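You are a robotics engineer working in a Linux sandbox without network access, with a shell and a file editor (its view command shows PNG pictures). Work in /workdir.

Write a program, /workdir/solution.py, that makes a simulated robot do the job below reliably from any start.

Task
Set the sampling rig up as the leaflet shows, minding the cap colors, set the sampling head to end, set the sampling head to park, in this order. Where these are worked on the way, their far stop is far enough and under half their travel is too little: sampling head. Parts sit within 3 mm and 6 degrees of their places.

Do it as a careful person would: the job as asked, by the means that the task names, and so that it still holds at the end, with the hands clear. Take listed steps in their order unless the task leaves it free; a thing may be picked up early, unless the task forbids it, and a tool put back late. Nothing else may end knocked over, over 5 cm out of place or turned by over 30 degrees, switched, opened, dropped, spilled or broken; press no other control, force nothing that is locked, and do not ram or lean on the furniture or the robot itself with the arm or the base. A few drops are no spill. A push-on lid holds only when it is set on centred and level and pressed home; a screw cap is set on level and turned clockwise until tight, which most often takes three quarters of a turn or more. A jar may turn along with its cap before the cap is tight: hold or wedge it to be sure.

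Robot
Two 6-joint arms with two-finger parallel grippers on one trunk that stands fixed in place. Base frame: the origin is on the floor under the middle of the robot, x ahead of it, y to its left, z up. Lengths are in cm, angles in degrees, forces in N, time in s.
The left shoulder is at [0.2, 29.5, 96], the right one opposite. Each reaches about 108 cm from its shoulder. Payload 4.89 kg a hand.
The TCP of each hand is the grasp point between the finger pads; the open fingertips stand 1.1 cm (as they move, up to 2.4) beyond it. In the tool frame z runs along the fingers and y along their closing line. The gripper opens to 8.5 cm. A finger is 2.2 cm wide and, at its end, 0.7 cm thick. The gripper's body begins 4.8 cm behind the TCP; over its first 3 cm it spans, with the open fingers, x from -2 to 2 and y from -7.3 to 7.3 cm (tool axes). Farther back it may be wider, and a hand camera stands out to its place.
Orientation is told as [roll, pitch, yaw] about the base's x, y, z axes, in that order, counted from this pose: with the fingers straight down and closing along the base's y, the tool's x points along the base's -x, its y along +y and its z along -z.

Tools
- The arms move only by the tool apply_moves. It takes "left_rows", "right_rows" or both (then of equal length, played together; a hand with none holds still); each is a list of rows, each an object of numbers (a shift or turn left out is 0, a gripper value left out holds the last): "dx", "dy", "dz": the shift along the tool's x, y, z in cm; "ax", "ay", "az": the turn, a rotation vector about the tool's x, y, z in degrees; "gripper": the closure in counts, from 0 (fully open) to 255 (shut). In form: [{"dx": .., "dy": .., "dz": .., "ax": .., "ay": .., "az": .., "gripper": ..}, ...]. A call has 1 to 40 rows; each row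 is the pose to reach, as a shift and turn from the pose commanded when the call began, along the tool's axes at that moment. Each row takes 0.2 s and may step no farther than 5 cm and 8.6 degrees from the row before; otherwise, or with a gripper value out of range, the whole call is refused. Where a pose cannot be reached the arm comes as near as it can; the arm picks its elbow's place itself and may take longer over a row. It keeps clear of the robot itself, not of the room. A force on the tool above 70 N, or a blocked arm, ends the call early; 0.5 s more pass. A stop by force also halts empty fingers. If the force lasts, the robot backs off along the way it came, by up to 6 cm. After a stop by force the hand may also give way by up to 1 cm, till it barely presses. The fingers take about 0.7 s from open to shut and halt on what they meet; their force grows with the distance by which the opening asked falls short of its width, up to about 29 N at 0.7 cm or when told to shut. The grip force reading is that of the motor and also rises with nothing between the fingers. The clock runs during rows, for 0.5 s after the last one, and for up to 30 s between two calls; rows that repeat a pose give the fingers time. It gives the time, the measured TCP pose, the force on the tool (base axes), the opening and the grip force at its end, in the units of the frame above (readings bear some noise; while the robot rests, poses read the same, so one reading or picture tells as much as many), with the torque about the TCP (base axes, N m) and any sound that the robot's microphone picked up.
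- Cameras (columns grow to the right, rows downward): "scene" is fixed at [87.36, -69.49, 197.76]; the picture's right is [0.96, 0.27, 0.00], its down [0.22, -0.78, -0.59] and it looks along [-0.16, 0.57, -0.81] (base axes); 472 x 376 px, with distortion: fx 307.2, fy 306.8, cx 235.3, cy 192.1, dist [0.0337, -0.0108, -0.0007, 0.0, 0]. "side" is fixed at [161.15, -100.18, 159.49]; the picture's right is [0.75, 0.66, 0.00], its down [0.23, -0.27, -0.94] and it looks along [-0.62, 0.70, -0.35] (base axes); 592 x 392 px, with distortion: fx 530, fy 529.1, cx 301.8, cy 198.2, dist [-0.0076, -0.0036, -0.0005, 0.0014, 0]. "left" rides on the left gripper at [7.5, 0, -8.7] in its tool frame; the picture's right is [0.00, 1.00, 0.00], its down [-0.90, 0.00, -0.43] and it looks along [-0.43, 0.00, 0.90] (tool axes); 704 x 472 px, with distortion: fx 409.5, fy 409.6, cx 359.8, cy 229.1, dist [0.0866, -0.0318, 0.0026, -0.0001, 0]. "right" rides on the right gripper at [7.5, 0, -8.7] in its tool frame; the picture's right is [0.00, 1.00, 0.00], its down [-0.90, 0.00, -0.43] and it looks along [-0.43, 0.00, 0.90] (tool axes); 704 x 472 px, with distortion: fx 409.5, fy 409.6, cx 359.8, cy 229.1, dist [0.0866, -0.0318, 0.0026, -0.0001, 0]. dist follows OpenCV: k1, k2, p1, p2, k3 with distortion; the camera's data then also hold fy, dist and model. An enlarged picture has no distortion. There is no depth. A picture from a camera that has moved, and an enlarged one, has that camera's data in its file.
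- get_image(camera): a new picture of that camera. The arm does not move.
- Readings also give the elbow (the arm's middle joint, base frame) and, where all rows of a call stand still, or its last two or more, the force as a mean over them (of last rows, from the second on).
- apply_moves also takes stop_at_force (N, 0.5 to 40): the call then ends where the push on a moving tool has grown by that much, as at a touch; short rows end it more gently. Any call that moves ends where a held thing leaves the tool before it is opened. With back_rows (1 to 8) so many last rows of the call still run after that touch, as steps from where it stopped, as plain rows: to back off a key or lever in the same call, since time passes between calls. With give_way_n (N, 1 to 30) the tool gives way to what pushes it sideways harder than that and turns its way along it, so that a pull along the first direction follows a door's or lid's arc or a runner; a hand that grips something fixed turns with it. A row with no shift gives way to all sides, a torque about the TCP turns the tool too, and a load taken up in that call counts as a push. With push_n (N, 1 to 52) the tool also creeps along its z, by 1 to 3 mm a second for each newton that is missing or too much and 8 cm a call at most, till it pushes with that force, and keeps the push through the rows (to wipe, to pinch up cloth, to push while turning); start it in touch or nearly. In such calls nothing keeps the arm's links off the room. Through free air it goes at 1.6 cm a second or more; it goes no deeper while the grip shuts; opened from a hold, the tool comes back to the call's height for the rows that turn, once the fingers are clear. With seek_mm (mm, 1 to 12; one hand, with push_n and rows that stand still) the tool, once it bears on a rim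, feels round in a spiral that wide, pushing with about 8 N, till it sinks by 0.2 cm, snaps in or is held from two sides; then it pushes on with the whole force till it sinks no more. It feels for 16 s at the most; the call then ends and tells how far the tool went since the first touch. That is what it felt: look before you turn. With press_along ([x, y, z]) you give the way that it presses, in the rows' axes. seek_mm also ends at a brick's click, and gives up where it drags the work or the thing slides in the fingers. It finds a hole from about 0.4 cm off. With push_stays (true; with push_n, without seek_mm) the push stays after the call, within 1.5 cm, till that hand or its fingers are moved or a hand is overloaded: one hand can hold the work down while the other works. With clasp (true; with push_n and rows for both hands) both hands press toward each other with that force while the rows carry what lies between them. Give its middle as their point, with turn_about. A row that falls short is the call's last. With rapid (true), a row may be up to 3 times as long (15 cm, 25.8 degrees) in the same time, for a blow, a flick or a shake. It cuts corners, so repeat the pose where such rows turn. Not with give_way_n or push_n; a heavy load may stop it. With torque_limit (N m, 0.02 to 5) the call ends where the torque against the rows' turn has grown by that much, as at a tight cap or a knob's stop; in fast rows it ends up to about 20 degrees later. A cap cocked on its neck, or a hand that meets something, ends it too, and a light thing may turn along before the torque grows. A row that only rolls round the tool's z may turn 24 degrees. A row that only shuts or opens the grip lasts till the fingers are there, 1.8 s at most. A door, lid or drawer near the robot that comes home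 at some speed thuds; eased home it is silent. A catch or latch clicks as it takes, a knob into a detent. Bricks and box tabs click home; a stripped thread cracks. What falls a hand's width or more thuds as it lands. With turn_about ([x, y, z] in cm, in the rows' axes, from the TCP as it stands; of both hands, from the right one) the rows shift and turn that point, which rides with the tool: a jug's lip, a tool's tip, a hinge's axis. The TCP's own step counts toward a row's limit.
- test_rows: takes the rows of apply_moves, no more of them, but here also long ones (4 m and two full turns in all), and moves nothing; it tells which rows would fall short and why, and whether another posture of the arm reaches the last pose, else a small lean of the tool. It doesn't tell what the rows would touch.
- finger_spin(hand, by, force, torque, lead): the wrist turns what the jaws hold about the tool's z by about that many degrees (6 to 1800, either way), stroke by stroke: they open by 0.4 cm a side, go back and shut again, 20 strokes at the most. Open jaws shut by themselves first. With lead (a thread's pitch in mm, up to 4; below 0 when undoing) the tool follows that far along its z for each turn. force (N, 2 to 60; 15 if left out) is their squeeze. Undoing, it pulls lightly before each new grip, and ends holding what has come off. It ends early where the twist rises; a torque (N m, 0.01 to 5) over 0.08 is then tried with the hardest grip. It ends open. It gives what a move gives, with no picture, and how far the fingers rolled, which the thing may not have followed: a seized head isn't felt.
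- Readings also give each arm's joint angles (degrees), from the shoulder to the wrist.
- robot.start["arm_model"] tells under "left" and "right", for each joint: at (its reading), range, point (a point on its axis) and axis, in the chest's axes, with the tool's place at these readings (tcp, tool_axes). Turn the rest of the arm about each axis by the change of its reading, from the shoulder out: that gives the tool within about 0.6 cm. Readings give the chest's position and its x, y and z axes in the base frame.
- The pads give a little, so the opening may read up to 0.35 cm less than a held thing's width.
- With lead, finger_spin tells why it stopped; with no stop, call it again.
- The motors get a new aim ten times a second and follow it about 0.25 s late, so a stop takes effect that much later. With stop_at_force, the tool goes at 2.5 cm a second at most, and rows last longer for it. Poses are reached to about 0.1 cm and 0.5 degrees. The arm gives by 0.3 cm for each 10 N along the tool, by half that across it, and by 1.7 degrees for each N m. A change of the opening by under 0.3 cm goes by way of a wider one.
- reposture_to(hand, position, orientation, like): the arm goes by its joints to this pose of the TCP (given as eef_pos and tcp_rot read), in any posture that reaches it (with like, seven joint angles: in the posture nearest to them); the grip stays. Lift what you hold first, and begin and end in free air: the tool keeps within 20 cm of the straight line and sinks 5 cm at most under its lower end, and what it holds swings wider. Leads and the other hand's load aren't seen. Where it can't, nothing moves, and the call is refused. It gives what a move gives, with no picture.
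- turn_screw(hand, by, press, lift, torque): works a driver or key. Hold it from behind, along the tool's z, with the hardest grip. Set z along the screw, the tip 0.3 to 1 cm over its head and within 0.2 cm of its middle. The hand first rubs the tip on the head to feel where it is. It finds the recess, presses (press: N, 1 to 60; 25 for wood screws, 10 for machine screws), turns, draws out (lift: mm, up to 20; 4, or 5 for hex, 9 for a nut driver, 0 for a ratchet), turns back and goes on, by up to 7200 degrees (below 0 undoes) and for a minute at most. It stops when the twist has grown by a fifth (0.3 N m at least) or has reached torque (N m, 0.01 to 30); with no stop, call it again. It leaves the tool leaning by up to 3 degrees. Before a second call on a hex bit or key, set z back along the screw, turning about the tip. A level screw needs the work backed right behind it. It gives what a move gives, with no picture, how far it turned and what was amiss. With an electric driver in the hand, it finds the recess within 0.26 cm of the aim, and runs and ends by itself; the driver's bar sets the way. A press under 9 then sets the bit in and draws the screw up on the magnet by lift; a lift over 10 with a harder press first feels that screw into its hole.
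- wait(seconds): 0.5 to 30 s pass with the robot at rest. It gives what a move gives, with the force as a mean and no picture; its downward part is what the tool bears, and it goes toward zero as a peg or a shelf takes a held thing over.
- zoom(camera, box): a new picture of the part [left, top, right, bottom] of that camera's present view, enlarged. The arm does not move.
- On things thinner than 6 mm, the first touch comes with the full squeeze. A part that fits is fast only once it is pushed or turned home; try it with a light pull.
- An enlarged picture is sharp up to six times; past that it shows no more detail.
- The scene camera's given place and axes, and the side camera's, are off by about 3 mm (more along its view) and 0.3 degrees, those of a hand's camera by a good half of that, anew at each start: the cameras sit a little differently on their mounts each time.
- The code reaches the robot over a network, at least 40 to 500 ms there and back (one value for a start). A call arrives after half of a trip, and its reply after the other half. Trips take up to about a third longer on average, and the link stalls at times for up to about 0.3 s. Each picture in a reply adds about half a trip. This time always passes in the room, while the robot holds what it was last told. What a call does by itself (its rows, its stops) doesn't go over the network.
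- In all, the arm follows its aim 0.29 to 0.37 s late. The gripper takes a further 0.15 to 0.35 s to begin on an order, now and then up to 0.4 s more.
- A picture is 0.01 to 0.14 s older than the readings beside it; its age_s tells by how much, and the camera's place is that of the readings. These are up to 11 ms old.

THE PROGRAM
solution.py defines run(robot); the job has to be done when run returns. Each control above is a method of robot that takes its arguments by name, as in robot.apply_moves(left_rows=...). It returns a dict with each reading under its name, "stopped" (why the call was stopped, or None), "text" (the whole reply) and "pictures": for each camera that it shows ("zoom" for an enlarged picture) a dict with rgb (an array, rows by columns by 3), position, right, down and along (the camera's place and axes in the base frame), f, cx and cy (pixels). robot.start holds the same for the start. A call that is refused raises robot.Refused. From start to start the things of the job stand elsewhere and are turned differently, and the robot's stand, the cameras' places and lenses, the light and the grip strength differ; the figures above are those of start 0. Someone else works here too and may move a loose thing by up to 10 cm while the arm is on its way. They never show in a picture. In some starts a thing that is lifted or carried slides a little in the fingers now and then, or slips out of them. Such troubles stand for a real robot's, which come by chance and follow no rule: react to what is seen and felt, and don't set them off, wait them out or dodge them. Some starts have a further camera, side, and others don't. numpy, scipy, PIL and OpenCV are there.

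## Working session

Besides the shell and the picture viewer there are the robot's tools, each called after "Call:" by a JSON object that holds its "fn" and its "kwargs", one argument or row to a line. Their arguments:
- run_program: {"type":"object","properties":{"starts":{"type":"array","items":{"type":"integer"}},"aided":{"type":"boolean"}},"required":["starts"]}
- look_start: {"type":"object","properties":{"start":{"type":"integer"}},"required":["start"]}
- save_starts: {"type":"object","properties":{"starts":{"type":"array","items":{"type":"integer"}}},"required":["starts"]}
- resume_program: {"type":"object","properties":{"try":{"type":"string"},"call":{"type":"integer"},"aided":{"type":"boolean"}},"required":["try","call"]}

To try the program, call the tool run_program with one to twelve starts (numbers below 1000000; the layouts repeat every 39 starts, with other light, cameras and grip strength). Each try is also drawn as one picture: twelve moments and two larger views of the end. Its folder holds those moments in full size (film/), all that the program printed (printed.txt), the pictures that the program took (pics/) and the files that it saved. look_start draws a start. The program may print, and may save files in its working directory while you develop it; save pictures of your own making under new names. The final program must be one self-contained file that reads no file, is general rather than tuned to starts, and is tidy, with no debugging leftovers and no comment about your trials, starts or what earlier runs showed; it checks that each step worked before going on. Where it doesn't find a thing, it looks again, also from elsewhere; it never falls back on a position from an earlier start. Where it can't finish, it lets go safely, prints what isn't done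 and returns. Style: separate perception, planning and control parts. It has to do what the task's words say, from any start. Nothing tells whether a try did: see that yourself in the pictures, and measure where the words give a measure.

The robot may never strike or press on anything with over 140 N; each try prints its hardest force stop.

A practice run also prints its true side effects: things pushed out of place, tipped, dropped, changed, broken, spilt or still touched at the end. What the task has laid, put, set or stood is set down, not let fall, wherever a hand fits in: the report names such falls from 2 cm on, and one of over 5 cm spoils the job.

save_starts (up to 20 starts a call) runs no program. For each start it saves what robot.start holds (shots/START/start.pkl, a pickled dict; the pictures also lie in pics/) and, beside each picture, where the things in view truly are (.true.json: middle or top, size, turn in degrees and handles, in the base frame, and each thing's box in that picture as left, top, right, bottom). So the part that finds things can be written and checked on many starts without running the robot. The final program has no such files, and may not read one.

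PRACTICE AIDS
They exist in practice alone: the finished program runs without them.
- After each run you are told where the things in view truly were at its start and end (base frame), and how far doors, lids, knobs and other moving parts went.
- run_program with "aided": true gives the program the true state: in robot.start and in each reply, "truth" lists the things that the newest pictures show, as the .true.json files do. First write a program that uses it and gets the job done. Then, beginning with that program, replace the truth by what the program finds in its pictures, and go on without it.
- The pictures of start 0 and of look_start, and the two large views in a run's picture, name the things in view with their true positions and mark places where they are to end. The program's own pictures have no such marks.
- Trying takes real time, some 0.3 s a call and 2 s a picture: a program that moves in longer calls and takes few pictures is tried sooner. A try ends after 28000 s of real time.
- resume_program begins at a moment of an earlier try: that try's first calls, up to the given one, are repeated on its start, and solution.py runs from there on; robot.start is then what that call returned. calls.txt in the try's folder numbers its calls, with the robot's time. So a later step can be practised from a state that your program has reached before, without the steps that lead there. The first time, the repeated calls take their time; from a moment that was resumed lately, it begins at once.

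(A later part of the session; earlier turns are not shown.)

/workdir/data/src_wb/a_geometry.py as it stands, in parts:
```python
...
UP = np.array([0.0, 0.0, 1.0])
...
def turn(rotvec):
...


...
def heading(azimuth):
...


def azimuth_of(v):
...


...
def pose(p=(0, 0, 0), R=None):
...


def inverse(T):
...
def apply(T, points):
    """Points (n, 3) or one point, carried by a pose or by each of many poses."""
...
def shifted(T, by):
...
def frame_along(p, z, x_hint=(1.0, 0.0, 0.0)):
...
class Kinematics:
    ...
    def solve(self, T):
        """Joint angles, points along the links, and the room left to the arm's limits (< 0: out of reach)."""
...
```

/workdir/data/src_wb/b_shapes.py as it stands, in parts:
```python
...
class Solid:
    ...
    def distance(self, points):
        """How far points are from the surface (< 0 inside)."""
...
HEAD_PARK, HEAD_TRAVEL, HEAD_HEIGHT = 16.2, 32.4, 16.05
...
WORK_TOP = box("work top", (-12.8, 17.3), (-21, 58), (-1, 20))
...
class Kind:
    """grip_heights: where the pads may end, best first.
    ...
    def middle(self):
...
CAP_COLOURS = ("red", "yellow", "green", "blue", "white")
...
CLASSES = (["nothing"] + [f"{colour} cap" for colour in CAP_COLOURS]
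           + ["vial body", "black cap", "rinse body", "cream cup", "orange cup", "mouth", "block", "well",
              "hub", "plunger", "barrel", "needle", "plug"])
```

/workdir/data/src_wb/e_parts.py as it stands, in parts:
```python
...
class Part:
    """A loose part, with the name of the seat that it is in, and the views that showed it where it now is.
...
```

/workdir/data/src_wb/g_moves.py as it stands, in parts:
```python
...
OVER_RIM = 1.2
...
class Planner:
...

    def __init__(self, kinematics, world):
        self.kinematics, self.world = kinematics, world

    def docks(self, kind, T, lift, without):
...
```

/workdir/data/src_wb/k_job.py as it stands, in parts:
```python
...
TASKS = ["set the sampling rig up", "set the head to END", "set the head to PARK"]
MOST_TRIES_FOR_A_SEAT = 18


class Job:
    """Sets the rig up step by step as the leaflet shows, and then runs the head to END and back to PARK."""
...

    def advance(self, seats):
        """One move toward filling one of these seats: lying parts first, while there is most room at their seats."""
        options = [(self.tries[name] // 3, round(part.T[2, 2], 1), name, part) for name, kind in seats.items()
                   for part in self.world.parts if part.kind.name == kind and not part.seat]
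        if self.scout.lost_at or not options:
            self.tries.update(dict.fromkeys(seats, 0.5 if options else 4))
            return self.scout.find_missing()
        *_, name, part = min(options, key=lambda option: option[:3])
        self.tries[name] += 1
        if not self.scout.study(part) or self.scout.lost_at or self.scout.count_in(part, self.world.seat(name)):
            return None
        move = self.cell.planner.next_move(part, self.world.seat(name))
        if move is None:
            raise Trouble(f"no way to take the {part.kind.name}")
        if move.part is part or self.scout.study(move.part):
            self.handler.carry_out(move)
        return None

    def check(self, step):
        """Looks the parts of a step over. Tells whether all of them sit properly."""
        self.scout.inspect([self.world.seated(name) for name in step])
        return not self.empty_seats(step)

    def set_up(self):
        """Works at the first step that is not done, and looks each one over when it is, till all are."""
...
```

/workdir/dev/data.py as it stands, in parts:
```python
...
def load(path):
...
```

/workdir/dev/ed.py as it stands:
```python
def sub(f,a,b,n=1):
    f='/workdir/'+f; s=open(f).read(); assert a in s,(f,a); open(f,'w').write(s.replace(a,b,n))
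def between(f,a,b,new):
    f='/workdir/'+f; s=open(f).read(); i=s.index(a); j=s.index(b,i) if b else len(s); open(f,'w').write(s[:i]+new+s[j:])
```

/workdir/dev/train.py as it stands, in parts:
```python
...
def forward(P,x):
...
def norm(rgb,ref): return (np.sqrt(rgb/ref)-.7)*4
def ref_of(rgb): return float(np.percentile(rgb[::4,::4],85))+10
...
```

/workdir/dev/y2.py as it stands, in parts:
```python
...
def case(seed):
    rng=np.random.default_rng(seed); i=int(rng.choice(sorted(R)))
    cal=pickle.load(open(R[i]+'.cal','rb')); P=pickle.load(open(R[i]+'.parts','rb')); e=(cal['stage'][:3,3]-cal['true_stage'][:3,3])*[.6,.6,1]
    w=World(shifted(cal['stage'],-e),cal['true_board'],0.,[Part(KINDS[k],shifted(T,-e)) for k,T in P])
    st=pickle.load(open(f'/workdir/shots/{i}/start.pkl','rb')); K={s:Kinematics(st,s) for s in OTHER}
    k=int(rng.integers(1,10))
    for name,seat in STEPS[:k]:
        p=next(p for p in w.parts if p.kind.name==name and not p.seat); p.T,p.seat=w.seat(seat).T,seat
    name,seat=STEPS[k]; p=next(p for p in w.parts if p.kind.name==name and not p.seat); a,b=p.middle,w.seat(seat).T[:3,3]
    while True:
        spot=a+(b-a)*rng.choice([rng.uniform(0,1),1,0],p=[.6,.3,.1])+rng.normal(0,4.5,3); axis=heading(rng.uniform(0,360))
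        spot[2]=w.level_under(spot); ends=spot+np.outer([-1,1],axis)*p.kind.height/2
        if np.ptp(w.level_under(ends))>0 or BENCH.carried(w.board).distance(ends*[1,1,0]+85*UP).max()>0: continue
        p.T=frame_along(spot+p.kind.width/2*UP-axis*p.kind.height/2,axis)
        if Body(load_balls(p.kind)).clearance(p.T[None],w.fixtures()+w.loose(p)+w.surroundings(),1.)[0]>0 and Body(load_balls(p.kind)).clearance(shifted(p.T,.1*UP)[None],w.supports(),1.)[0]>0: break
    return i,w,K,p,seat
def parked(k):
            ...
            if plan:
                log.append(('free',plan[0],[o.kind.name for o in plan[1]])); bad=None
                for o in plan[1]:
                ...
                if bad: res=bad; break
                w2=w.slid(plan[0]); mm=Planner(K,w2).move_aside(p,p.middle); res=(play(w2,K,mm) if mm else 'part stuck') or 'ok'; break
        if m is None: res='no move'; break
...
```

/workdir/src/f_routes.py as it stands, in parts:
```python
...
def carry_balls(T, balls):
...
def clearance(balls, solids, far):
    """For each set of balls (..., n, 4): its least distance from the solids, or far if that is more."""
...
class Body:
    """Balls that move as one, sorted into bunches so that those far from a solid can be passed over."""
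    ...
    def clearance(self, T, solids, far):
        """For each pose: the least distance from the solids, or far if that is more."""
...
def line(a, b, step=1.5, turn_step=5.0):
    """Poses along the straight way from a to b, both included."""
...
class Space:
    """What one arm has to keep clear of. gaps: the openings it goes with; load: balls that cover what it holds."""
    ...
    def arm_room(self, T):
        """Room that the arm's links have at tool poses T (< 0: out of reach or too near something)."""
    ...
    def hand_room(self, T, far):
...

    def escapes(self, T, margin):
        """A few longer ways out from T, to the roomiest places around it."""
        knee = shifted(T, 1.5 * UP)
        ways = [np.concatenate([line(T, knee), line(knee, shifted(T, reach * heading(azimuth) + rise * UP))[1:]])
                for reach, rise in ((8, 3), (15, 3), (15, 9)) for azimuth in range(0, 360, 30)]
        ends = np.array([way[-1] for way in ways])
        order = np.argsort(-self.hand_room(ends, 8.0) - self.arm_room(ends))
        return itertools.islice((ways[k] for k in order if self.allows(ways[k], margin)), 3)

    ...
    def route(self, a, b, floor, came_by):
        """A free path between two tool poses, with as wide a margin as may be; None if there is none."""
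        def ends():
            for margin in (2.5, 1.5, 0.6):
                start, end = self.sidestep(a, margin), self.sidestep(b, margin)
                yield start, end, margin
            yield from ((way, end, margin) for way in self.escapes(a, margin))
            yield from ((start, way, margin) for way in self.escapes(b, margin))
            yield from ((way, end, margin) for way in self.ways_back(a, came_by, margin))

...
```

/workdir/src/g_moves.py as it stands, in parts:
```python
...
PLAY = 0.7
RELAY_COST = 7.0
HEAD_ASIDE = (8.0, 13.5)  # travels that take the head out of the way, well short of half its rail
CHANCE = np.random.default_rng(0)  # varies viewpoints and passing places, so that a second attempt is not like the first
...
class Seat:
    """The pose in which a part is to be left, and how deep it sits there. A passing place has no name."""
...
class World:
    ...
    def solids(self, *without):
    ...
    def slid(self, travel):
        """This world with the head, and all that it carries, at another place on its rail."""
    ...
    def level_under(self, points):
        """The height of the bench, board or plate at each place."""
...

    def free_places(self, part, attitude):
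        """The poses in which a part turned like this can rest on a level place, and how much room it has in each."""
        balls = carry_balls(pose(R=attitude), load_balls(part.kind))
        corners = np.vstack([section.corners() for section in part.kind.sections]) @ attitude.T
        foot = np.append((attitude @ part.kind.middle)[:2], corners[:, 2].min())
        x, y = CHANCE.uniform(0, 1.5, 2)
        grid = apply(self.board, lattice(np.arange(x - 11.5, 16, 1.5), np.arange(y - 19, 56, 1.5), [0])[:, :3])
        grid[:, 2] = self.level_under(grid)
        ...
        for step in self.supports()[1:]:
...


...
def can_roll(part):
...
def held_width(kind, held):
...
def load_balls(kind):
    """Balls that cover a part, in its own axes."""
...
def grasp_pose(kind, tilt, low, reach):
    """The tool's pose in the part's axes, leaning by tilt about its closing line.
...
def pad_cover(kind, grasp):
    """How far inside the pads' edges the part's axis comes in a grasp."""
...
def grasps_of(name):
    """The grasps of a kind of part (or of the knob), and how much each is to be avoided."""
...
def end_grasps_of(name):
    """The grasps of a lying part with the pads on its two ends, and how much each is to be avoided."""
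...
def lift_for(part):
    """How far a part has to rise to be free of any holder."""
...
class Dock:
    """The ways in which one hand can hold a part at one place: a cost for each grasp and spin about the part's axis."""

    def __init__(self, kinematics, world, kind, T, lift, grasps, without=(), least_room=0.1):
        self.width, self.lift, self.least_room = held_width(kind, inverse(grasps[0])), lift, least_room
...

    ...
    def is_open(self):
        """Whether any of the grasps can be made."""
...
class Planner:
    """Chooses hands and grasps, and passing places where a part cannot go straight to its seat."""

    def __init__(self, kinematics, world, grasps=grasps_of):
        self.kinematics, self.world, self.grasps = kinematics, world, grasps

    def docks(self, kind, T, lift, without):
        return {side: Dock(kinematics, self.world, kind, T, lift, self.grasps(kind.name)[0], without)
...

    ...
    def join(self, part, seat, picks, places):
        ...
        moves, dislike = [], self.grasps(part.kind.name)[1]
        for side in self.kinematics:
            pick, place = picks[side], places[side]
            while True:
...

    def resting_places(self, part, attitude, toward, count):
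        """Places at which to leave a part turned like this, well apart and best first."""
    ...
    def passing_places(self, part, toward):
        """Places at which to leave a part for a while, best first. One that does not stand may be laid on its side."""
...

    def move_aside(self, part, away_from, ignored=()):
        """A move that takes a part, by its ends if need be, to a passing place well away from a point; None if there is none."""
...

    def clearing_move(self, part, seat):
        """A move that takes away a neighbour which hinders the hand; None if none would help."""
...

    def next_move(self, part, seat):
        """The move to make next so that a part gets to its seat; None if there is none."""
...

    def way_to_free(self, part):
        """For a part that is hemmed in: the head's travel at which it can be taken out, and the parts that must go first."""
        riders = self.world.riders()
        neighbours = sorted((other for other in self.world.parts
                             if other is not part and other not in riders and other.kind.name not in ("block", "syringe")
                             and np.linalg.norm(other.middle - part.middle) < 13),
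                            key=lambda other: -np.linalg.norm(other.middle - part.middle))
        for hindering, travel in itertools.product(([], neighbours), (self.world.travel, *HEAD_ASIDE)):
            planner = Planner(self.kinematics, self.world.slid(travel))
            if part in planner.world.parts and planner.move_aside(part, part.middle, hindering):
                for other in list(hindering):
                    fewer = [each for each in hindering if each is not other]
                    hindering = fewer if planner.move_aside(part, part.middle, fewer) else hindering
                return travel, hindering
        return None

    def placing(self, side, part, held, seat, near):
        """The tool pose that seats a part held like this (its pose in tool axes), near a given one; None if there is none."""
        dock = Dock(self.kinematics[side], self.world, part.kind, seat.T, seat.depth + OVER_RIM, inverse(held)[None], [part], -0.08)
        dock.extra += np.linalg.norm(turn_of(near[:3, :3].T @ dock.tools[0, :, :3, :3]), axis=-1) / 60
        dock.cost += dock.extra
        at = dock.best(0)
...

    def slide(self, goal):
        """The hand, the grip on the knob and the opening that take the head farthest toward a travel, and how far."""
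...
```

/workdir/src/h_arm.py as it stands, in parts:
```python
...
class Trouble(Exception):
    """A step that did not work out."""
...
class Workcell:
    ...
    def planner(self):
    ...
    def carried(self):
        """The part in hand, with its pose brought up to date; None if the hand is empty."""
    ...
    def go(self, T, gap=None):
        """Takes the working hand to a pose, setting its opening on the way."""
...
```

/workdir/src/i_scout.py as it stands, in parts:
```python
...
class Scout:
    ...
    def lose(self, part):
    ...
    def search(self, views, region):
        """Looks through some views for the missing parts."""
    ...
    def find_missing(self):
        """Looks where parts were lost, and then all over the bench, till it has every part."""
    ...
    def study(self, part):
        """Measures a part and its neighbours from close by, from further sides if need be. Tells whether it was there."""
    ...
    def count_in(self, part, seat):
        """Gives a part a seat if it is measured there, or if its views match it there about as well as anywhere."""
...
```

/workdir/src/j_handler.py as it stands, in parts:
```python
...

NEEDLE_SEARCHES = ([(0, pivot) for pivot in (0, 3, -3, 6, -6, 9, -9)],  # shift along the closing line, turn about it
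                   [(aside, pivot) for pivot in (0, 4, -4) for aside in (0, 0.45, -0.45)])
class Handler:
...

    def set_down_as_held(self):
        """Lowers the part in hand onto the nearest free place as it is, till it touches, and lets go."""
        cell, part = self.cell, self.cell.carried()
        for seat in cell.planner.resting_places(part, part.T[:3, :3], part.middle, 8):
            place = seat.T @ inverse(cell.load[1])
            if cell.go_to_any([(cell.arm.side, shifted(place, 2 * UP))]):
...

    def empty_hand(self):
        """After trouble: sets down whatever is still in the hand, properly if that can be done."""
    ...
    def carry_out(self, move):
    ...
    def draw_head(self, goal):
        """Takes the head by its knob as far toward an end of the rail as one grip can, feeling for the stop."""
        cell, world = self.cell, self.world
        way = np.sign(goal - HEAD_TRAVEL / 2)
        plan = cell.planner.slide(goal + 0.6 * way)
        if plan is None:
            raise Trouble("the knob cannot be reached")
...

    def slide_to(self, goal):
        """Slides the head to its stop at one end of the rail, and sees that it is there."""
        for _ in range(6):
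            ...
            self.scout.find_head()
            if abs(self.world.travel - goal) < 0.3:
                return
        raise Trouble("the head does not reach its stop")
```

```bash
cd /workdir; cat > dev/y4.py <<'E'
from y2 import *
for seed,tr in ((10,0),(66,8.)):
    i,w,K,p,seat=case(seed); w=w.slid(tr)
    m=Planner(K,w).next_move(p,w.seat(seat)) if not tr else Planner(K,w).move_aside(p,p.middle)
    k=K[m.side]; held=inverse(m.pick)@p.T
    sp=Space(k,w.solids(p),(held_width(p.kind,held),),carry_balls(held,load_balls(p.kind))); a=shifted(m.pick,4*UP); b=shifted(m.place,(m.seat.depth+OVER_RIM)*UP)
    print(seed,m.side,m.seat.name,(inverse(w.stage)@a)[:3],k.solve(a)[0],k.solve(b)[0])
    for n,T in (('a',a),('b',b)):
        print(n,sp.arm_room(T[None]),sp.hand_room(T[None],6.),'to park',sp.route(T,parked(k),92.1,T[None]) is not None,len(list(sp.escapes(T,.6))))
        for d in [*heading(np.arange(0,360,45)),UP,-UP,-T[:3,2]]:
            P=line(T,shifted(T,8*d),2); print('  ',d.round(1),sp.arm_room(P),sp.hand_room(P,6.))
E
python3 dev/y4.py
```

```text
10 left pocket 2 [[ 0.38  0.91  0.15  1.47]
 [ 0.61 -0.37  0.7   8.94]
 [ 0.7  -0.17 -0.7   7.34]] [ 29.66  36.49  69.64  88.85 133.17 -79.53] [ 16.57   2.7  105.62 152.1  101.69  11.94]
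a [2.7] [1.3] to park False 3
   [1. 0. 0.] [ 2.7   0.72 -1.23 -3.07 -3.71] [ 1.3   0.19 -1.2  -3.01 -4.3 ]
   [0.7 0.7 0. ] [ 2.7   1.58  0.46 -0.65 -1.74 -2.78] [ 1.3   1.02 -0.05 -0.98 -1.62 -2.67]
   [0. 1. 0.] [ 2.7   2.7   2.7   1.87 -0.09] [ 1.3   1.3  -0.17 -1.15 -2.43]
   [-0.7  0.7  0. ] [2.7  3.83 4.67 4.45 3.32 2.25] [ 1.3   1.83  1.29  0.84  0.13 -0.34]
   [-1.  0.  0.] [2.7  4.69 5.3  5.3  5.3 ] [1.3  2.46 2.42 2.2  2.08]
   [-0.7 -0.7  0. ] [2.7  3.83 4.93 5.3  5.3  5.3 ] [ 1.3   1.83  1.51  0.21 -0.18 -0.18]
   [-0. -1.  0.] [2.7  2.7  2.71 2.71 2.71] [1.3 1.3 1.3 1.3 1.3]
   [ 0.7 -0.7  0. ] [ 2.7   1.58  0.47 -0.64 -1.73 -2.77] [ 1.3   1.02 -0.05 -0.97 -1.61 -2.66]
   [0. 0. 1.] [2.7  3.2  4.14 5.3  5.3 ] [ 1.3  -0.19 -0.19 -0.15 -1.71]
   [-0. -0. -1.] [ 2.7   1.91  0.82 -0.15 -1.61] [ 1.3   1.38  0.02 -1.98 -2.58]
   [-0.2 -0.7  0.7] [2.7  3.29 4.07 5.   5.3 ] [1.3  0.27 0.42 0.72 1.28]
b [5.3] [0.57] to park True 3
   [1. 0. 0.] [5.3 5.3 5.3 5.3 5.3] [ 0.57  0.57 -0.03 -0.03 -0.03]
   [0.7 0.7 0. ] [5.3 5.3 5.3 5.3 5.3] [ 0.57  0.57  0.26 -0.03 -0.03]
   [0. 1. 0.] [5.3 5.3 5.3 5.3 5.3] [ 0.57  0.57 -1.14 -1.88 -0.34]
   [-0.7  0.7  0. ] [5.3 5.3 5.3 5.3 5.3] [0.57 0.57 0.57 0.57 0.57]
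   [-1.  0.  0.] [5.3 5.3 5.3 5.3 5.3] [0.57 0.57 0.57 0.57 0.97]
   [-0.7 -0.7  0. ] [5.3 5.3 5.3 5.3 5.3 5.3] [0.57 0.57 0.6  1.08 1.89 2.86]
   [-0. -1.  0.] [5.3 5.3 5.3 5.3 5.3] [0.57 0.57 1.49 3.17 4.29]
   [ 0.7 -0.7  0. ] [5.3 5.3 5.3 5.3 5.3] [0.57 0.57 0.78 0.74 0.42]
   [0. 0. 1.] [5.3 5.3 5.3 5.3 5.3] [0.57 2.57 3.39 4.58 6.  ]
   [-0. -0. -1.] [5.3 5.3 5.3 5.3 5.3] [ 0.57 -1.43 -2.73 -2.64 -2.67]
   [-0.7 -0.   0.7] [5.3 5.3 5.3 5.3 5.3 5.3] [0.57 1.7  2.83 3.96 5.06 6.  ]
66 right None [[ 0.65 -0.38  0.65 -2.83]
 [-0.27 -0.92 -0.27 16.11]
 [ 0.71  0.   -0.71  7.37]] [  51.2    68.73   17.63  101.93  132.77 -112.3 ] [-11.89  39.51  64.31  58.91  93.13  -3.13]
a [0.26] [2.11] to park False 0
   [1. 0. 0.] [ 0.26 -0.75 -1.81 -2.89 -4.01] [ 2.11  0.88 -0.45 -0.48 -0.48]
   [0.7 0.7 0. ] [ 0.26 -1.26 -2.79 -4.33 -5.86 -7.4 ] [ 2.11  1.23 -0.25 -1.41 -2.48 -3.46]
   [0. 1. 0.] [ 0.26 -1.44 -3.16 -4.89 -6.63] [ 2.11  1.23 -0.33 -0.86 -1.85]
   [-0.7  0.7  0. ] [ 0.26 -0.15 -0.58 -1.05 -1.55 -2.07] [2.11 2.49 2.29 2.53 2.14 1.87]
   [-1.  0.  0.] [0.26 1.25 2.19 3.09 3.95] [2.11 2.68 3.83 4.02 4.02]
   [-0.7 -0.7  0. ] [0.26 1.79 3.31 4.83 5.3  5.3 ] [2.11 1.71 2.24 2.48 2.07 0.9 ]
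   [-0. -1.  0.] [0.26 1.96 2.68 2.1  2.02] [ 2.11  0.74  0.24 -0.34 -0.35]
   [ 0.7 -0.7  0. ] [ 0.26  0.65  1.    0.33 -1.19 -2.58] [ 2.11  1.18 -0.13 -1.47 -2.33 -3.1 ]
   [0. 0. 1.] [ 0.26 -0.2  -0.72 -1.27 -1.88] [ 2.11  0.67 -0.33 -0.33 -0.08]
   [-0. -0. -1.] [0.26 0.68 1.06 1.38 1.65] [ 2.11  1.76  0.02 -1.98 -2.58]
   [-0.7  0.3  0.7] [ 0.26  0.15 -0.   -0.19 -0.41 -0.66] [2.11 1.87 1.87 2.52 2.66 2.63]
b [4.37] [1.2] to park True 3
   [1. 0. 0.] [4.37 4.19 4.41 5.01 4.11] [1.2 1.2 1.2 1.1 1.2]
   [0.7 0.7 0. ] [4.37 2.85 1.57 0.66 0.31] [ 1.2   1.2   0.87 -0.58 -2.04]
   [0. 1. 0.] [ 4.37  2.5   0.72 -0.98 -2.46] [ 1.2   1.2   0.81 -0.37 -1.85]
   [-0.7  0.7  0. ] [4.37 3.45 2.91 2.79 1.6 ] [1.2  1.2  1.2  0.97 0.8 ]
   [-1.  0.  0.] [4.37 4.93 5.3  5.3  5.3 ] [1.2  1.2  1.2  1.22 1.22]
   [-0.7 -0.7  0. ] [4.37 5.3  5.3  5.3  5.3 ] [1.2  1.2  1.2  1.2  1.22]
   [-0. -1.  0.] [4.37 5.3  5.3  5.3  5.3 ] [1.2  1.2  1.2  1.2  1.24]
   [ 0.7 -0.7  0. ] [4.37 5.3  5.3  5.3  5.3 ] [1.2 1.2 1.2 1.2 1.2]
   [0. 0. 1.] [4.37 5.07 5.3  5.3  5.3 ] [1.2  3.2  4.6  5.29 6.  ]
   [-0. -0. -1.] [4.37 4.08 4.05 3.85 1.85] [ 1.2  -0.8  -2.8  -4.8  -6.78]
   [ 0.7 -0.1  0.7] [4.37 4.84 5.3  5.3  4.44] [1.2  2.61 2.51 2.34 2.82]
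```

```bash
cd /workdir/dev; python3 - <<'E'
from ed import *
between('src/f_routes.py','    def escapes','        ends = np.array([way[-1]','''    def escapes(self, T, margin, legs=((8, 3), (15, 3), (15, 9))):
        """A few longer ways out from T, to the roomiest places around it. legs: how far they go aside and up."""
        knee = shifted(T, legs[0][1] / 2 * UP)
        ways = [np.concatenate([line(T, knee), line(knee, shifted(T, reach * heading(azimuth) + rise * UP))[1:]])
                for reach, rise in legs for azimuth in range(0, 360, 30)]
''')
sub('src/f_routes.py','''            yield from ((way, end, margin) for way in self.ways_back''','''            yield from ((way, end, margin) for way in self.escapes(a, margin, ((8, 0.2), (15, 0.2))))
            yield from ((way, end, margin) for way in self.ways_back''')
# job
between('src/k_job.py','    def advance','    def check','''    def search(self, seats):
        """Looks for the missing parts, over and over while there is none for these seats."""
        for _ in range(MOST_SEARCHES):
            self.scout.find_missing()
            if any(part.kind.name in seats.values() and not part.seat for part in self.world.parts):
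                return self.tries.update(dict.fromkeys(seats, 0.5))
        return self.tries.update(dict.fromkeys(seats, MOST_TRIES_FOR_A_SEAT + 1))

    def take_aside(self, part, away_from):
        if not self.scout.study(part) or self.scout.lost_at:
            raise Trouble("things are not as they were measured")
        move = self.cell.planner.move_aside(part, away_from)
        if move is None:
            raise Trouble(f"no way to take the {part.kind.name} aside")
        self.handler.carry_out(move)

    def work_free(self, part):
        """Takes a part out from where it is hemmed in. The head and seated parts make way for that if they must."""
        plan = self.cell.planner.way_to_free(part)
        if plan is None:
            raise Trouble(f"no way to take the {part.kind.name}")
        travel, hindering = plan
        for other in hindering:
            self.take_aside(other, part.middle)
        if abs(travel - self.world.travel) > AT_GOAL:
            self.handler.slide_to(travel)
        self.take_aside(part, part.middle)
        if self.world.travel > AT_GOAL:
            self.handler.slide_to(0.0)

    def advance(self, seats):
        """One move toward filling one of these seats: lying parts first, while there is most room at their seats."""
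        options = [(self.tries[name] // 3, round(part.T[2, 2], 1), name, part) for name, kind in seats.items()
                   for part in self.world.parts if part.kind.name == kind and not part.seat]
        if self.scout.lost_at or not options:
            return self.search(seats)
        *_, name, part = min(options, key=lambda option: option[:3])
        self.tries[name] += 1
        if not self.scout.study(part) or self.scout.lost_at or self.scout.count_in(part, self.world.seat(name)):
            return None
        move = self.cell.planner.next_move(part, self.world.seat(name))
        if move is None:
            self.work_free(part)
        elif move.part is part or self.scout.study(move.part):
            self.handler.carry_out(move)
        return None

''')
sub('src/k_job.py','MOST_TRIES_FOR_A_SEAT = 18\n','MOST_TRIES_FOR_A_SEAT = 18\nMOST_SEARCHES = 5\n')
sub('src/j_handler.py','''        """Takes the head by its knob as far toward an end of the rail as one grip can, feeling for the stop."""
        cell, world = self.cell, self.world
        way = np.sign(goal - HEAD_TRAVEL / 2)
        plan = cell.planner.slide(goal + 0.6 * way)
''','''        """Takes the head by its knob as far toward a travel as one grip can. At an end of the rail it feels for the stop."""
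        cell, world = self.cell, self.world
        aim = goal + {0.0: -0.6, HEAD_TRAVEL: 0.6}.get(goal, 0.0)
        way = np.sign(aim - world.travel)
        plan = cell.planner.slide(aim)
''')
sub('src/j_handler.py','"""Slides the head to its stop at one end of the rail, and sees that it is there."""','"""Slides the head to a travel on its rail, and sees that it is there."""')
sub('src/j_handler.py','- goal) < 0.3:','- goal) < AT_GOAL:')
sub('src/j_handler.py','"the head does not reach its stop"','"the head does not get to its place"')
sub('src/j_handler.py','NEEDLE_SEARCHES = (','AT_GOAL = 0.3\nNEEDLE_SEARCHES = (')
between('src/j_handler.py','    def set_down_as_held','            place = seat.T @ inverse','''    def set_down_as_held(self):
        """Lowers the part in hand as it is onto the nearest free place, or else where it is, till it touches, and lets go."""
        cell, part = self.cell, self.cell.carried()
        for seat in cell.planner.resting_places(part, part.T[:3, :3], part.middle, 8) + [self.world.seat_under(part)]:
''')
sub('src/g_moves.py','''    def free_places(self''','''    def seat_under(self, part):
        """Where a part comes to rest if it is lowered straight down."""
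        poses = shifted(part.T, -np.outer(np.arange(0, part.middle[2] - self.board[2, 3], 0.2), UP))
        free = Body(load_balls(part.kind)).clearance(poses, self.solids(part), 1.0) > 0
        return Seat(poses[np.argmin(free) if not free.all() else -1])

    def free_places(self''')
E
cd ..; grep -n "def shifted" -A6 src/a_geometry.py; grep -n "def pose" -A10 src/a_geometry.py
```

```text
83:def shifted(T, by):
84-    return pose(T[..., :3, 3] + by, T[..., :3, :3])
85-
86-
87-def nudged(T, step):
88-    """The pose shifted by step[:3] and turned by step[3:], both in its own axes."""
89-    return T @ pose(step[:3], turn(step[3:]))
63:def pose(p=(0, 0, 0), R=None):
64-    p, R = np.asarray(p, float), np.eye(3) if R is None else np.asarray(R, float)
65-    T = np.zeros(np.broadcast_shapes(p.shape[:-1], R.shape[:-2]) + (4, 4))
66-    T[..., :3, :3], T[..., :3, 3], T[..., 3, 3] = R, p, 1.0
67-    return T
68-
69-
70-def inverse(T):
71-    Rt = np.swapaxes(T[..., :3, :3], -1, -2)
72-    return pose(-(Rt @ T[..., :3, 3:])[..., 0], Rt)
73-
```

```bash
cd /workdir/dev; python3 - <<'E'
from ed import *
between('src/g_moves.py','    def seat_under','    def free_places','''    def seat_under(self, part):
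        """Where a part comes to rest on the bench, board or plate if it is lowered straight down."""
        corners = np.vstack([solid.corners() for solid in part.solids()])
        return Seat(shifted(part.T, (self.level_under(corners) - corners[:, 2]).max() * UP))

''')
sub('dev/y2.py','''    return i,w,K,p,seat''','''    if seed>=1000 and seed%2:
        d=np.cross(axis,UP); P=shifted(p.T,np.outer(np.arange(0,7,.05),d)+.06*UP); free=Body(load_balls(p.kind)).clearance(P,w.solids(p),1.)>0.02
        n=np.argmin(free) if not free.all() else 0
        if w.level_under(apply(P[n],p.kind.middle))==w.level_under(p.middle): p.T=shifted(P[n],-.06*UP)
    return i,w,K,p,seat''')
E
cd ..; python3 dev/y2.py 10 66; timeout 560 python3 dev/y2.py 1000-1199 > data/y2_b.txt 2>&1; wc -l data/y2_b.txt; grep -c free data/y2_b.txt; grep -v ' ok ' data/y2_b.txt; tail -1 data/train8.log
```

```text
10 ok | 30 rinse vial [ 2.5 12.3] -112 [('rin', 'l', 4.6)] 6
66 ok | 36 rinse vial [-0.6 15.2] -23 [('free', 8.0, [])] 3
200 data/y2_b.txt
48
1003 no move | 11 red vial [  3.  -41.7] 123 [] 1
1005 no move | 16 blue vial [  5.9 -17.1] -75 [] 1
1019 no move | 13 red vial [-11.2 -11.3] 104 [] 1
1022 no move | 34 blue vial [  0.3 -36.1] -50 [] 1
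1023 no move | 10 green vial [ -0.4 -16.3] -64 [] 1
1035 no move | 7 white vial [  0.1 -10.7] -46 [] 1
1036 no move | 14 white vial [ 1.  -6.9] -143 [] 1
1043 no move | 26 red vial [ -0.7 -10. ] -106 [] 1
1059 no move | 25 yellow vial [ -1.3 -14.3] -90 [] 1
1065 no move | 36 rinse vial [7.9 0.1] -70 [] 1
1071 no move | 28 white vial [ -6.1 -39.8] 101 [] 1
1079 no move | 3 rinse vial [6.8 7.9] -115 [] 1
1083 no move | 20 green vial [ -0.2 -12.3] -57 [] 1
1095 no move | 1 yellow vial [ -0.3 -13.1] -119 [] 1
1125 no move | 23 rinse vial [ 3.7 19. ] 83 [] 1
1129 no move | 32 yellow vial [ -0.5 -16.9] -66 [] 1
1138 no move | 16 yellow vial [  0.  -14.3] 122 [] 1
1140 no move | 32 red vial [  9.1 -16.1] -104 [] 1
1143 no move | 11 rinse vial [ 13.6 -18.1] -18 [] 1
1145 no move | 5 green vial [  0.8 -17.4] -32 [] 1
1148 no move | 0 rinse vial [  7.9 -15.4] -83 [] 1
1153 no move | 0 red vial [-7.6 -9.9] 65 [] 1
1155 no way in | 14 green vial [0.9 0.3] 131 [('free', 0.0, [])] 9
1179 no move | 16 white vial [ -0.3 -17. ] -60 [] 1
50 6 0.1817
```

```bash
cd /workdir; cat > dev/y5.py <<'E'
from y2 import *
import g_moves
def can(K,w,p,G,ign=(),lift=4.,least=.1,extra=0):
    for s,k in K.items():
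        kind=p.kind
        if extra: kind=Kind(kind.name,kind.height,kind.width+extra,(),kind.sections)
        if Dock(k,w,kind,p.T,lift,G,[p,*ign],least).is_open(): return '   Y '
    return '   - '
print('seed  side  end  lift2 lift2e least leaste tip  skew20 skew35 noblock')
for l in open(sys.argv[1]):
    if 'no move' not in l: continue
    seed=int(l.split()[0]); i,w,K,p,seat=case(seed); n=p.kind.name; S,E=grasps_of(n)[0],end_grasps_of(n)[0]
    L=[o for o in w.parts if o is not p and o.kind.name not in('block','syringe')]; kd=p.kind
    tip=np.array([grasp_pose(kd,t*s,low,r) for t in (30,45,60,75,89,91,105,120,135,150) for s in (1,-1) for low in (kd.height-.6,kd.height-1.1,kd.height-1.6) for r in (kd.width/2-.2,.35)]); tip=np.array([T for T in tip if pad_cover(kd,T)>.2])
    def skew(a): return np.concatenate([S@pose([0,0,1.8])@pose(R=turn([0,0,s*a]))@pose([0,0,-1.8]) for s in (1,-1)])
    print(f'{seed:4}',can(K,w,p,S,L),can(K,w,p,E,L),can(K,w,p,S,L,1.5),can(K,w,p,E,L,1.5),can(K,w,p,S,L,least=-.1),can(K,w,p,E,L,least=-.1),can(K,w,p,tip,L),can(K,w,p,skew(20),L,extra=.8),can(K,w,p,skew(35),L,extra=1.7),can(K,w,p,S,w.parts),l.split('|')[1].strip(),flush=True)
E
python3 dev/y5.py data/y2_b.txt
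```

```text
seed  side  end  lift2 lift2e least leaste tip  skew20 skew35 noblock
1003    -     -     -     -     Y     -     -     -     Y     -  11 red vial [  3.  -41.7] 123 [] 1
1005    -     -     -     -     -     -     -     -     -     -  16 blue vial [  5.9 -17.1] -75 [] 1
1019    -     -     -     -     -     Y     -     -     -     -  13 red vial [-11.2 -11.3] 104 [] 1
1022    -     -     -     -     Y     -     Y     -     Y     -  34 blue vial [  0.3 -36.1] -50 [] 1
1023    -     -     -     -     -     -     -     Y     -     Y  10 green vial [ -0.4 -16.3] -64 [] 1
1035    -     -     -     -     Y     -     Y     -     Y     Y  7 white vial [  0.1 -10.7] -46 [] 1
1036    -     -     -     -     Y     -     -     Y     Y     -  14 white vial [ 1.  -6.9] -143 [] 1
1043    -     -     -     -     -     Y     -     -     -     Y  26 red vial [ -0.7 -10. ] -106 [] 1
1059    -     -     -     -     -     -     -     -     -     Y  25 yellow vial [ -1.3 -14.3] -90 [] 1
1065    -     -     -     -     -     -     -     -     -     -  36 rinse vial [7.9 0.1] -70 [] 1
1071    -     -     -     -     -     Y     -     -     -     -  28 white vial [ -6.1 -39.8] 101 [] 1
1079    -     -     Y     -     -     -     Y     Y     Y     -  3 rinse vial [6.8 7.9] -115 [] 1
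1083    -     -     -     -     Y     -     Y     -     -     Y  20 green vial [ -0.2 -12.3] -57 [] 1
1095    -     -     -     -     Y     -     Y     -     -     Y  1 yellow vial [ -0.3 -13.1] -119 [] 1
1125    -     -     -     -     -     -     -     -     -     -  23 rinse vial [ 3.7 19. ] 83 [] 1
1129    -     -     -     -     Y     -     Y     Y     Y     Y  32 yellow vial [ -0.5 -16.9] -66 [] 1
1138    -     -     -     -     Y     -     Y     -     -     Y  16 yellow vial [  0.  -14.3] 122 [] 1
1140    -     -     -     -     -     -     -     -     -     -  32 red vial [  9.1 -16.1] -104 [] 1
1143    -     -     -     -     -     -     -     -     -     -  11 rinse vial [ 13.6 -18.1] -18 [] 1
1145    -     -     -     -     Y     -     -     Y     Y     -  5 green vial [  0.8 -17.4] -32 [] 1
1148    -     -     -     -     -     Y     -     -     -     -  0 rinse vial [  7.9 -15.4] -83 [] 1
1153    -     -     -     -     Y     -     Y     Y     Y     Y  0 red vial [-7.6 -9.9] 65 [] 1
1179    -     -     -     -     Y     -     Y     Y     -     Y  16 white vial [ -0.3 -17. ] -60 [] 1
```

```bash
cd /workdir/dev; python3 - <<'E'
from ed import *
sub('src/g_moves.py','''    def __init__(self, kinematics, world, grasps=grasps_of):
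        self.kinematics, self.world, self.grasps = kinematics, world, grasps
''','''    def __init__(self, kinematics, world):
        self.kinematics, self.world = kinematics, world
''')
between('src/g_moves.py','    def docks(self','        for side in self.kinematics:\n            pick, place','''    def docks(self, kind, T, lift, without, grasps=grasps_of, least_room=CLEAR):
        return {side: Dock(kinematics, self.world, kind, T, lift, grasps(kind.name)[0], without, least_room)
                for side, kinematics in self.kinematics.items()}

    def picks(self, part, without, grasps=grasps_of, least_room=CLEAR):
        """The docks at a part as it is; None if neither hand can take it."""
        docks = self.docks(part.kind, part.T, lift_for(part), without, grasps, least_room)
        return docks if any(dock.is_open() for dock in docks.values()) else None

    def join(self, part, seat, picks, places, grasps=grasps_of):
        """The cheapest move between two sets of docks; None if no grasp suits both."""
        moves, dislike = [], grasps(part.kind.name)[1]
''')
between('src/g_moves.py','    def move_aside','    def clearing_move','''    def move_aside(self, part, away_from, ignored=(), least_room=CLEAR):
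        """A move that takes a part, by its ends if need be, to a passing place well away from a point; None if there is none."""
        without = (part, *ignored)
        for grasps in (grasps_of, end_grasps_of) if can_roll(part) else (grasps_of,):
            picks = self.picks(part, without, grasps, least_room)
            for stop in self.passing_places(part, part.middle) if picks else ():
                if np.linalg.norm(stop.T[:3, 3] - away_from) > 10:
                    move = self.join(part, stop, picks, self.docks(part.kind, stop.T, stop.depth + 4.0, without, grasps), grasps)
                    if move:
                        return move
        return None

''')
between('src/g_moves.py','    def way_to_free','    def placing','''    def way_to_free(self, part):
        """How a part that is hemmed in can be taken out; None if it cannot.

        Gives the travel for the head, the parts that must go first, and the room that the hand will then have.
        """
        riders = self.world.riders()
        neighbours = sorted((other for other in self.world.parts
                             if other is not part and other not in riders and other.kind.name not in ("block", "syringe")
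                             and np.linalg.norm(other.middle - part.middle) < 13),
                            key=lambda other: -np.linalg.norm(other.middle - part.middle))
        travels = (self.world.travel,) + HEAD_ASIDE * (part not in riders)
        for room, hindering, travel in itertools.product((CLEAR, BRUSHING), ([], neighbours), travels):
            planner = Planner(self.kinematics, self.world if part in riders else self.world.slid(travel))
            if planner.move_aside(part, part.middle, hindering, room):
                for other in list(hindering):
                    fewer = [each for each in hindering if each is not other]
                    hindering = fewer if planner.move_aside(part, part.middle, fewer, room) else hindering
                return travel, hindering, room
        return None

''')
sub('src/g_moves.py','without=(), least_room=0.1):','without=(), least_room=CLEAR):')
sub('src/g_moves.py','[part], -0.08)','[part], BRUSHING)')
sub('src/g_moves.py','RELAY_COST = 7.0\n','CLEAR, BRUSHING = 0.1, -0.08  # the least room for the hand at a part: as a rule, and where there is no other way\nRELAY_COST = 7.0\n')
sub('src/k_job.py','def take_aside(self, part, away_from):','def take_aside(self, part, away_from, least_room=CLEAR):')
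sub('src/k_job.py','move_aside(part, away_from)','move_aside(part, away_from, least_room=least_room)')
sub('src/k_job.py','travel, hindering = plan','travel, hindering, room = plan')
sub('src/k_job.py','self.take_aside(part, part.middle)','self.take_aside(part, part.middle, room)')
sub('dev/y2.py','Planner(K,w2).move_aside(p,p.middle)','Planner(K,w2).move_aside(p,p.middle,(),plan[2])')
sub('dev/y2.py',"[o.kind.name for o in plan[1]])","[o.kind.name for o in plan[1]],plan[2])")
E
cd ..; python3 dev/y2.py $(grep -v ' ok ' data/y2_b.txt | cut -d' ' -f1); tail -1 data/train8.log
```

```text
1003 ok | 11 red vial [  3.  -41.7] 123 [('free', 0.0, [], -0.08)] 3
1005 no move | 16 blue vial [  5.9 -17.1] -75 [] 2
1019 ok | 13 red vial [-11.2 -11.3] 104 [('free', 0.0, [], -0.08)] 2
1022 ok | 34 blue vial [  0.3 -36.1] -50 [('free', 0.0, [], -0.08)] 2
1023 no move | 10 green vial [ -0.4 -16.3] -64 [] 2
1035 ok | 7 white vial [  0.1 -10.7] -46 [('free', 0.0, [], -0.08)] 3
1036 ok | 14 white vial [ 1.  -6.9] -143 [('free', 0.0, [], -0.08)] 2
1043 ok | 26 red vial [ -0.7 -10. ] -106 [('free', 0.0, [], -0.08)] 2
1059 no move | 25 yellow vial [ -1.3 -14.3] -90 [] 2
1065 no move | 36 rinse vial [7.9 0.1] -70 [] 3
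1071 ok | 28 white vial [ -6.1 -39.8] 101 [('free', 0.0, [], -0.08)] 3
1079 ok | 3 rinse vial [6.8 7.9] -115 [('free', 13.5, ['cream cup'], -0.08)] 8
1083 ok | 20 green vial [ -0.2 -12.3] -57 [('free', 0.0, [], -0.08)] 2
1095 ok | 1 yellow vial [ -0.3 -13.1] -119 [('free', 0.0, ['red vial'], -0.08)] 5
1125 no move | 23 rinse vial [ 3.7 19. ] 83 [] 1
1129 ok | 32 yellow vial [ -0.5 -16.9] -66 [('free', 0.0, [], -0.08)] 2
1138 ok | 16 yellow vial [  0.  -14.3] 122 [('free', 0.0, [], -0.08)] 2
1140 no move | 32 red vial [  9.1 -16.1] -104 [] 2
1143 no move | 11 rinse vial [ 13.6 -18.1] -18 [] 1
1145 ok | 5 green vial [  0.8 -17.4] -32 [('free', 0.0, [], -0.08)] 2
1148 no move | 0 rinse vial [  7.9 -15.4] -83 [] 1
1153 ok | 0 red vial [-7.6 -9.9] 65 [('free', 0.0, [], -0.08)] 2
1155 no way in | 14 green vial [0.9 0.3] 131 [('free', 0.0, [], 0.1)] 7
1179 ok | 16 white vial [ -0.3 -17. ] -60 [('free', 0.0, [], -0.08)] 2
1000 105 0.2093
```

```bash
cd /workdir; cat > dev/awkward.py <<'E'
from k_job import *  # build: drop
LIMIT = 4200
_prepare = Job.prepare


def awkward(job):
    _prepare(job)
    rng = np.random.default_rng(int(abs(job.world.stage[0, 3]) * 1e5))
    cell, scout, world = job.cell, job.scout, job.world
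    steps, job.steps = job.steps, job.steps[:1]
    job.set_up()
    job.steps = steps

    def spot(part, low, high, roll):
        for _ in range(300):
            at = apply(world.stage, [*rng.uniform(low, high), 0.0])
            axis = heading(azimuth_of(world.stage[:3, 0]) + 90 * rng.integers(4) + rng.normal(0, 22))
            at[2] = world.level_under(at)
            T = frame_along(at + (part.kind.width / 2 + .06) * UP - axis * part.kind.height / 2, axis)
            P = shifted(T, np.outer(np.arange(0, 6, .05), np.cross(axis, UP)))
            free = Body(load_balls(part.kind)).clearance(P, world.solids(part), 1.) > .02
            n = np.argmin(free) - 7 if roll else 0
            ends = apply(P[n], np.outer([0, part.kind.height], UP))
            if n >= 0 and free[:8].all() and np.all(world.level_under(ends) == at[2]) and WORK_TOP.carried(world.board).distance(ends).max() < 0:
                return shifted(P[n], -.06 * UP)

    def lay(part, low, high, roll, grasps, hard):
        if not scout.study(part):
            return False
        planner = cell.planner
        picks = planner.picks(part, [part], grasps)
        for _ in range(60 if picks else 0):
            T = spot(part, low, high, roll)
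            if T is None:
                continue
            ghost = Part(part.kind, T)
            if hard == bool(Planner(planner.kinematics, world.slid(0.0)).picks(ghost, [part])):
                continue
            m = planner.join(part, Seat(T), picks, planner.docks(part.kind, T, 4.0, [part], grasps), grasps)
            if m and m.cost < (14 if hard else 5):
                print("laying", part.kind.name, apply(inverse(world.stage), ghost.middle).round(1), grasps.__name__, round(m.cost, 1))
                job.handler.carry_out(m)
                return True
        return False

    names = [f"{c} vial" for c in rng.permutation(["white", rng.choice(CAP_COLOURS[:4])])] + [str(rng.choice(["cream cup", "orange cup", "rinse vial"])), "under"]
    for name in names:
        try:
            scout.find_missing()
            kind = str(rng.choice(["rinse vial", "rinse vial", "green vial"])) if name == "under" else name
            options = [p for p in world.parts if p.kind.name == kind and (name != "under" or p.T[2, 2] > .9)]
            if not options:
                continue
            part = options[0]
            if name == "under":
                job.handler.slide_to(13.5)
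                lay(part, (-4, 12), (4, 20), False, grasps_of, True)
                job.handler.slide_to(0.0)
            elif can_roll(part) or lay(part, (-16, -50), (0, 12), False, grasps_of, False):
                lay(part, (-16, -50), (3, 8), True, end_grasps_of, True)
        except Trouble as trouble:
            print(f"Trying again: {trouble}.")
            job.handler.empty_hand()
    print("Shuffled")
    world.misses = []
    for part in [p for p in world.parts if can_roll(p)]:
        scout.lose(part)
    scout.likely = []


Job.prepare = awkward
E
sleep 540; tail -1 data/train8.log
```

```text
7000 557 0.159
```

```bash
cd /workdir; cat > dev/evalnet.py <<'E'
from lg import *
import train as TR
fs=[f for k,f in enumerate(sorted(glob.glob('/workdir/data/set/*.png'))) if k%25==0]
nets=[pickle.load(open(a,'rb')) for a in sys.argv[1:]]; NC=19
C=np.zeros((3,len(nets),NC,NC))
for f in fs:
    im=cv2.imread(f,cv2.IMREAD_UNCHANGED); sc=float(f[:-4].split('_')[-1]); s=min(1,22/sc); ref=TR.ref_of(im[...,:3])
    size=(int(im.shape[1]*s)//16*16,int(im.shape[0]*s)//16*16); rgb=cv2.resize(im[...,:3],size,interpolation=cv2.INTER_AREA); L=cv2.resize(im[...,3],(size[0]//2,size[1]//2),interpolation=cv2.INTER_NEAREST_EXACT)
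    for j,P in enumerate(nets):
        z,_=TR.forward(P,TR.norm(rgb.astype('f4'),ref)[None].astype('f4')); z=z.argmax(0).reshape(size[1]//2+2,-1)[1:-1,1:-1]; ok=L<NC
        np.add.at(C[2 if '_h' in f else int(os.path.basename(f)[:3]>='030'),j],(L[ok],z[ok]),1)
print(' '*12+' '.join(f'{c[:6]:>6}' for c in CLASSES[1:]))
for g,name in enumerate(('old','new','held')):
    for j in range(len(nets)):
        c=C[g,j]; d=np.diag(c); print(f'{name:5}{sys.argv[1+j][5:-4]:7}'+' '.join(f'{v:6.3f}' for v in (d/(c.sum(0)+c.sum(1)-d+1e-9))[1:]))
E
python3 dev/evalnet.py data/net7.pkl data/net8.pkl; python3 dev/chk30.py 0 data/net8.pkl >/dev/null
```

```text
            red ca yellow green  blue c white  vial b black  rinse  cream  orange  mouth  block   well    hub plunge barrel needle   plug
old  net7    0.818  0.842  0.828  0.770  0.663  0.743  0.831  0.795  0.745  0.801  0.826  0.822  0.710  0.722  0.475  0.058  0.013  0.400
old  net8    0.813  0.846  0.826  0.783  0.609  0.746  0.843  0.809  0.749  0.822  0.847  0.828  0.718  0.719  0.444  0.059  0.014  0.361
new  net7    0.690  0.769  0.732  0.768  0.553  0.705  0.705  0.672  0.677  0.790  0.815  0.706  0.631  0.747  0.445  0.000  0.000  0.323
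new  net8    0.733  0.786  0.756  0.766  0.512  0.729  0.732  0.720  0.634  0.824  0.824  0.740  0.671  0.727  0.500  0.000  0.000  0.252
held net7    0.725  0.811  0.835  0.694  0.773  0.735  0.802  0.716  0.658  0.813  0.761  0.845  0.771  0.412  0.505  0.000  0.000  0.000
held net8    0.779  0.835  0.819  0.712  0.767  0.715  0.806  0.772  0.642  0.838  0.791  0.842  0.779  0.440  0.661  0.000  0.000  0.000
```

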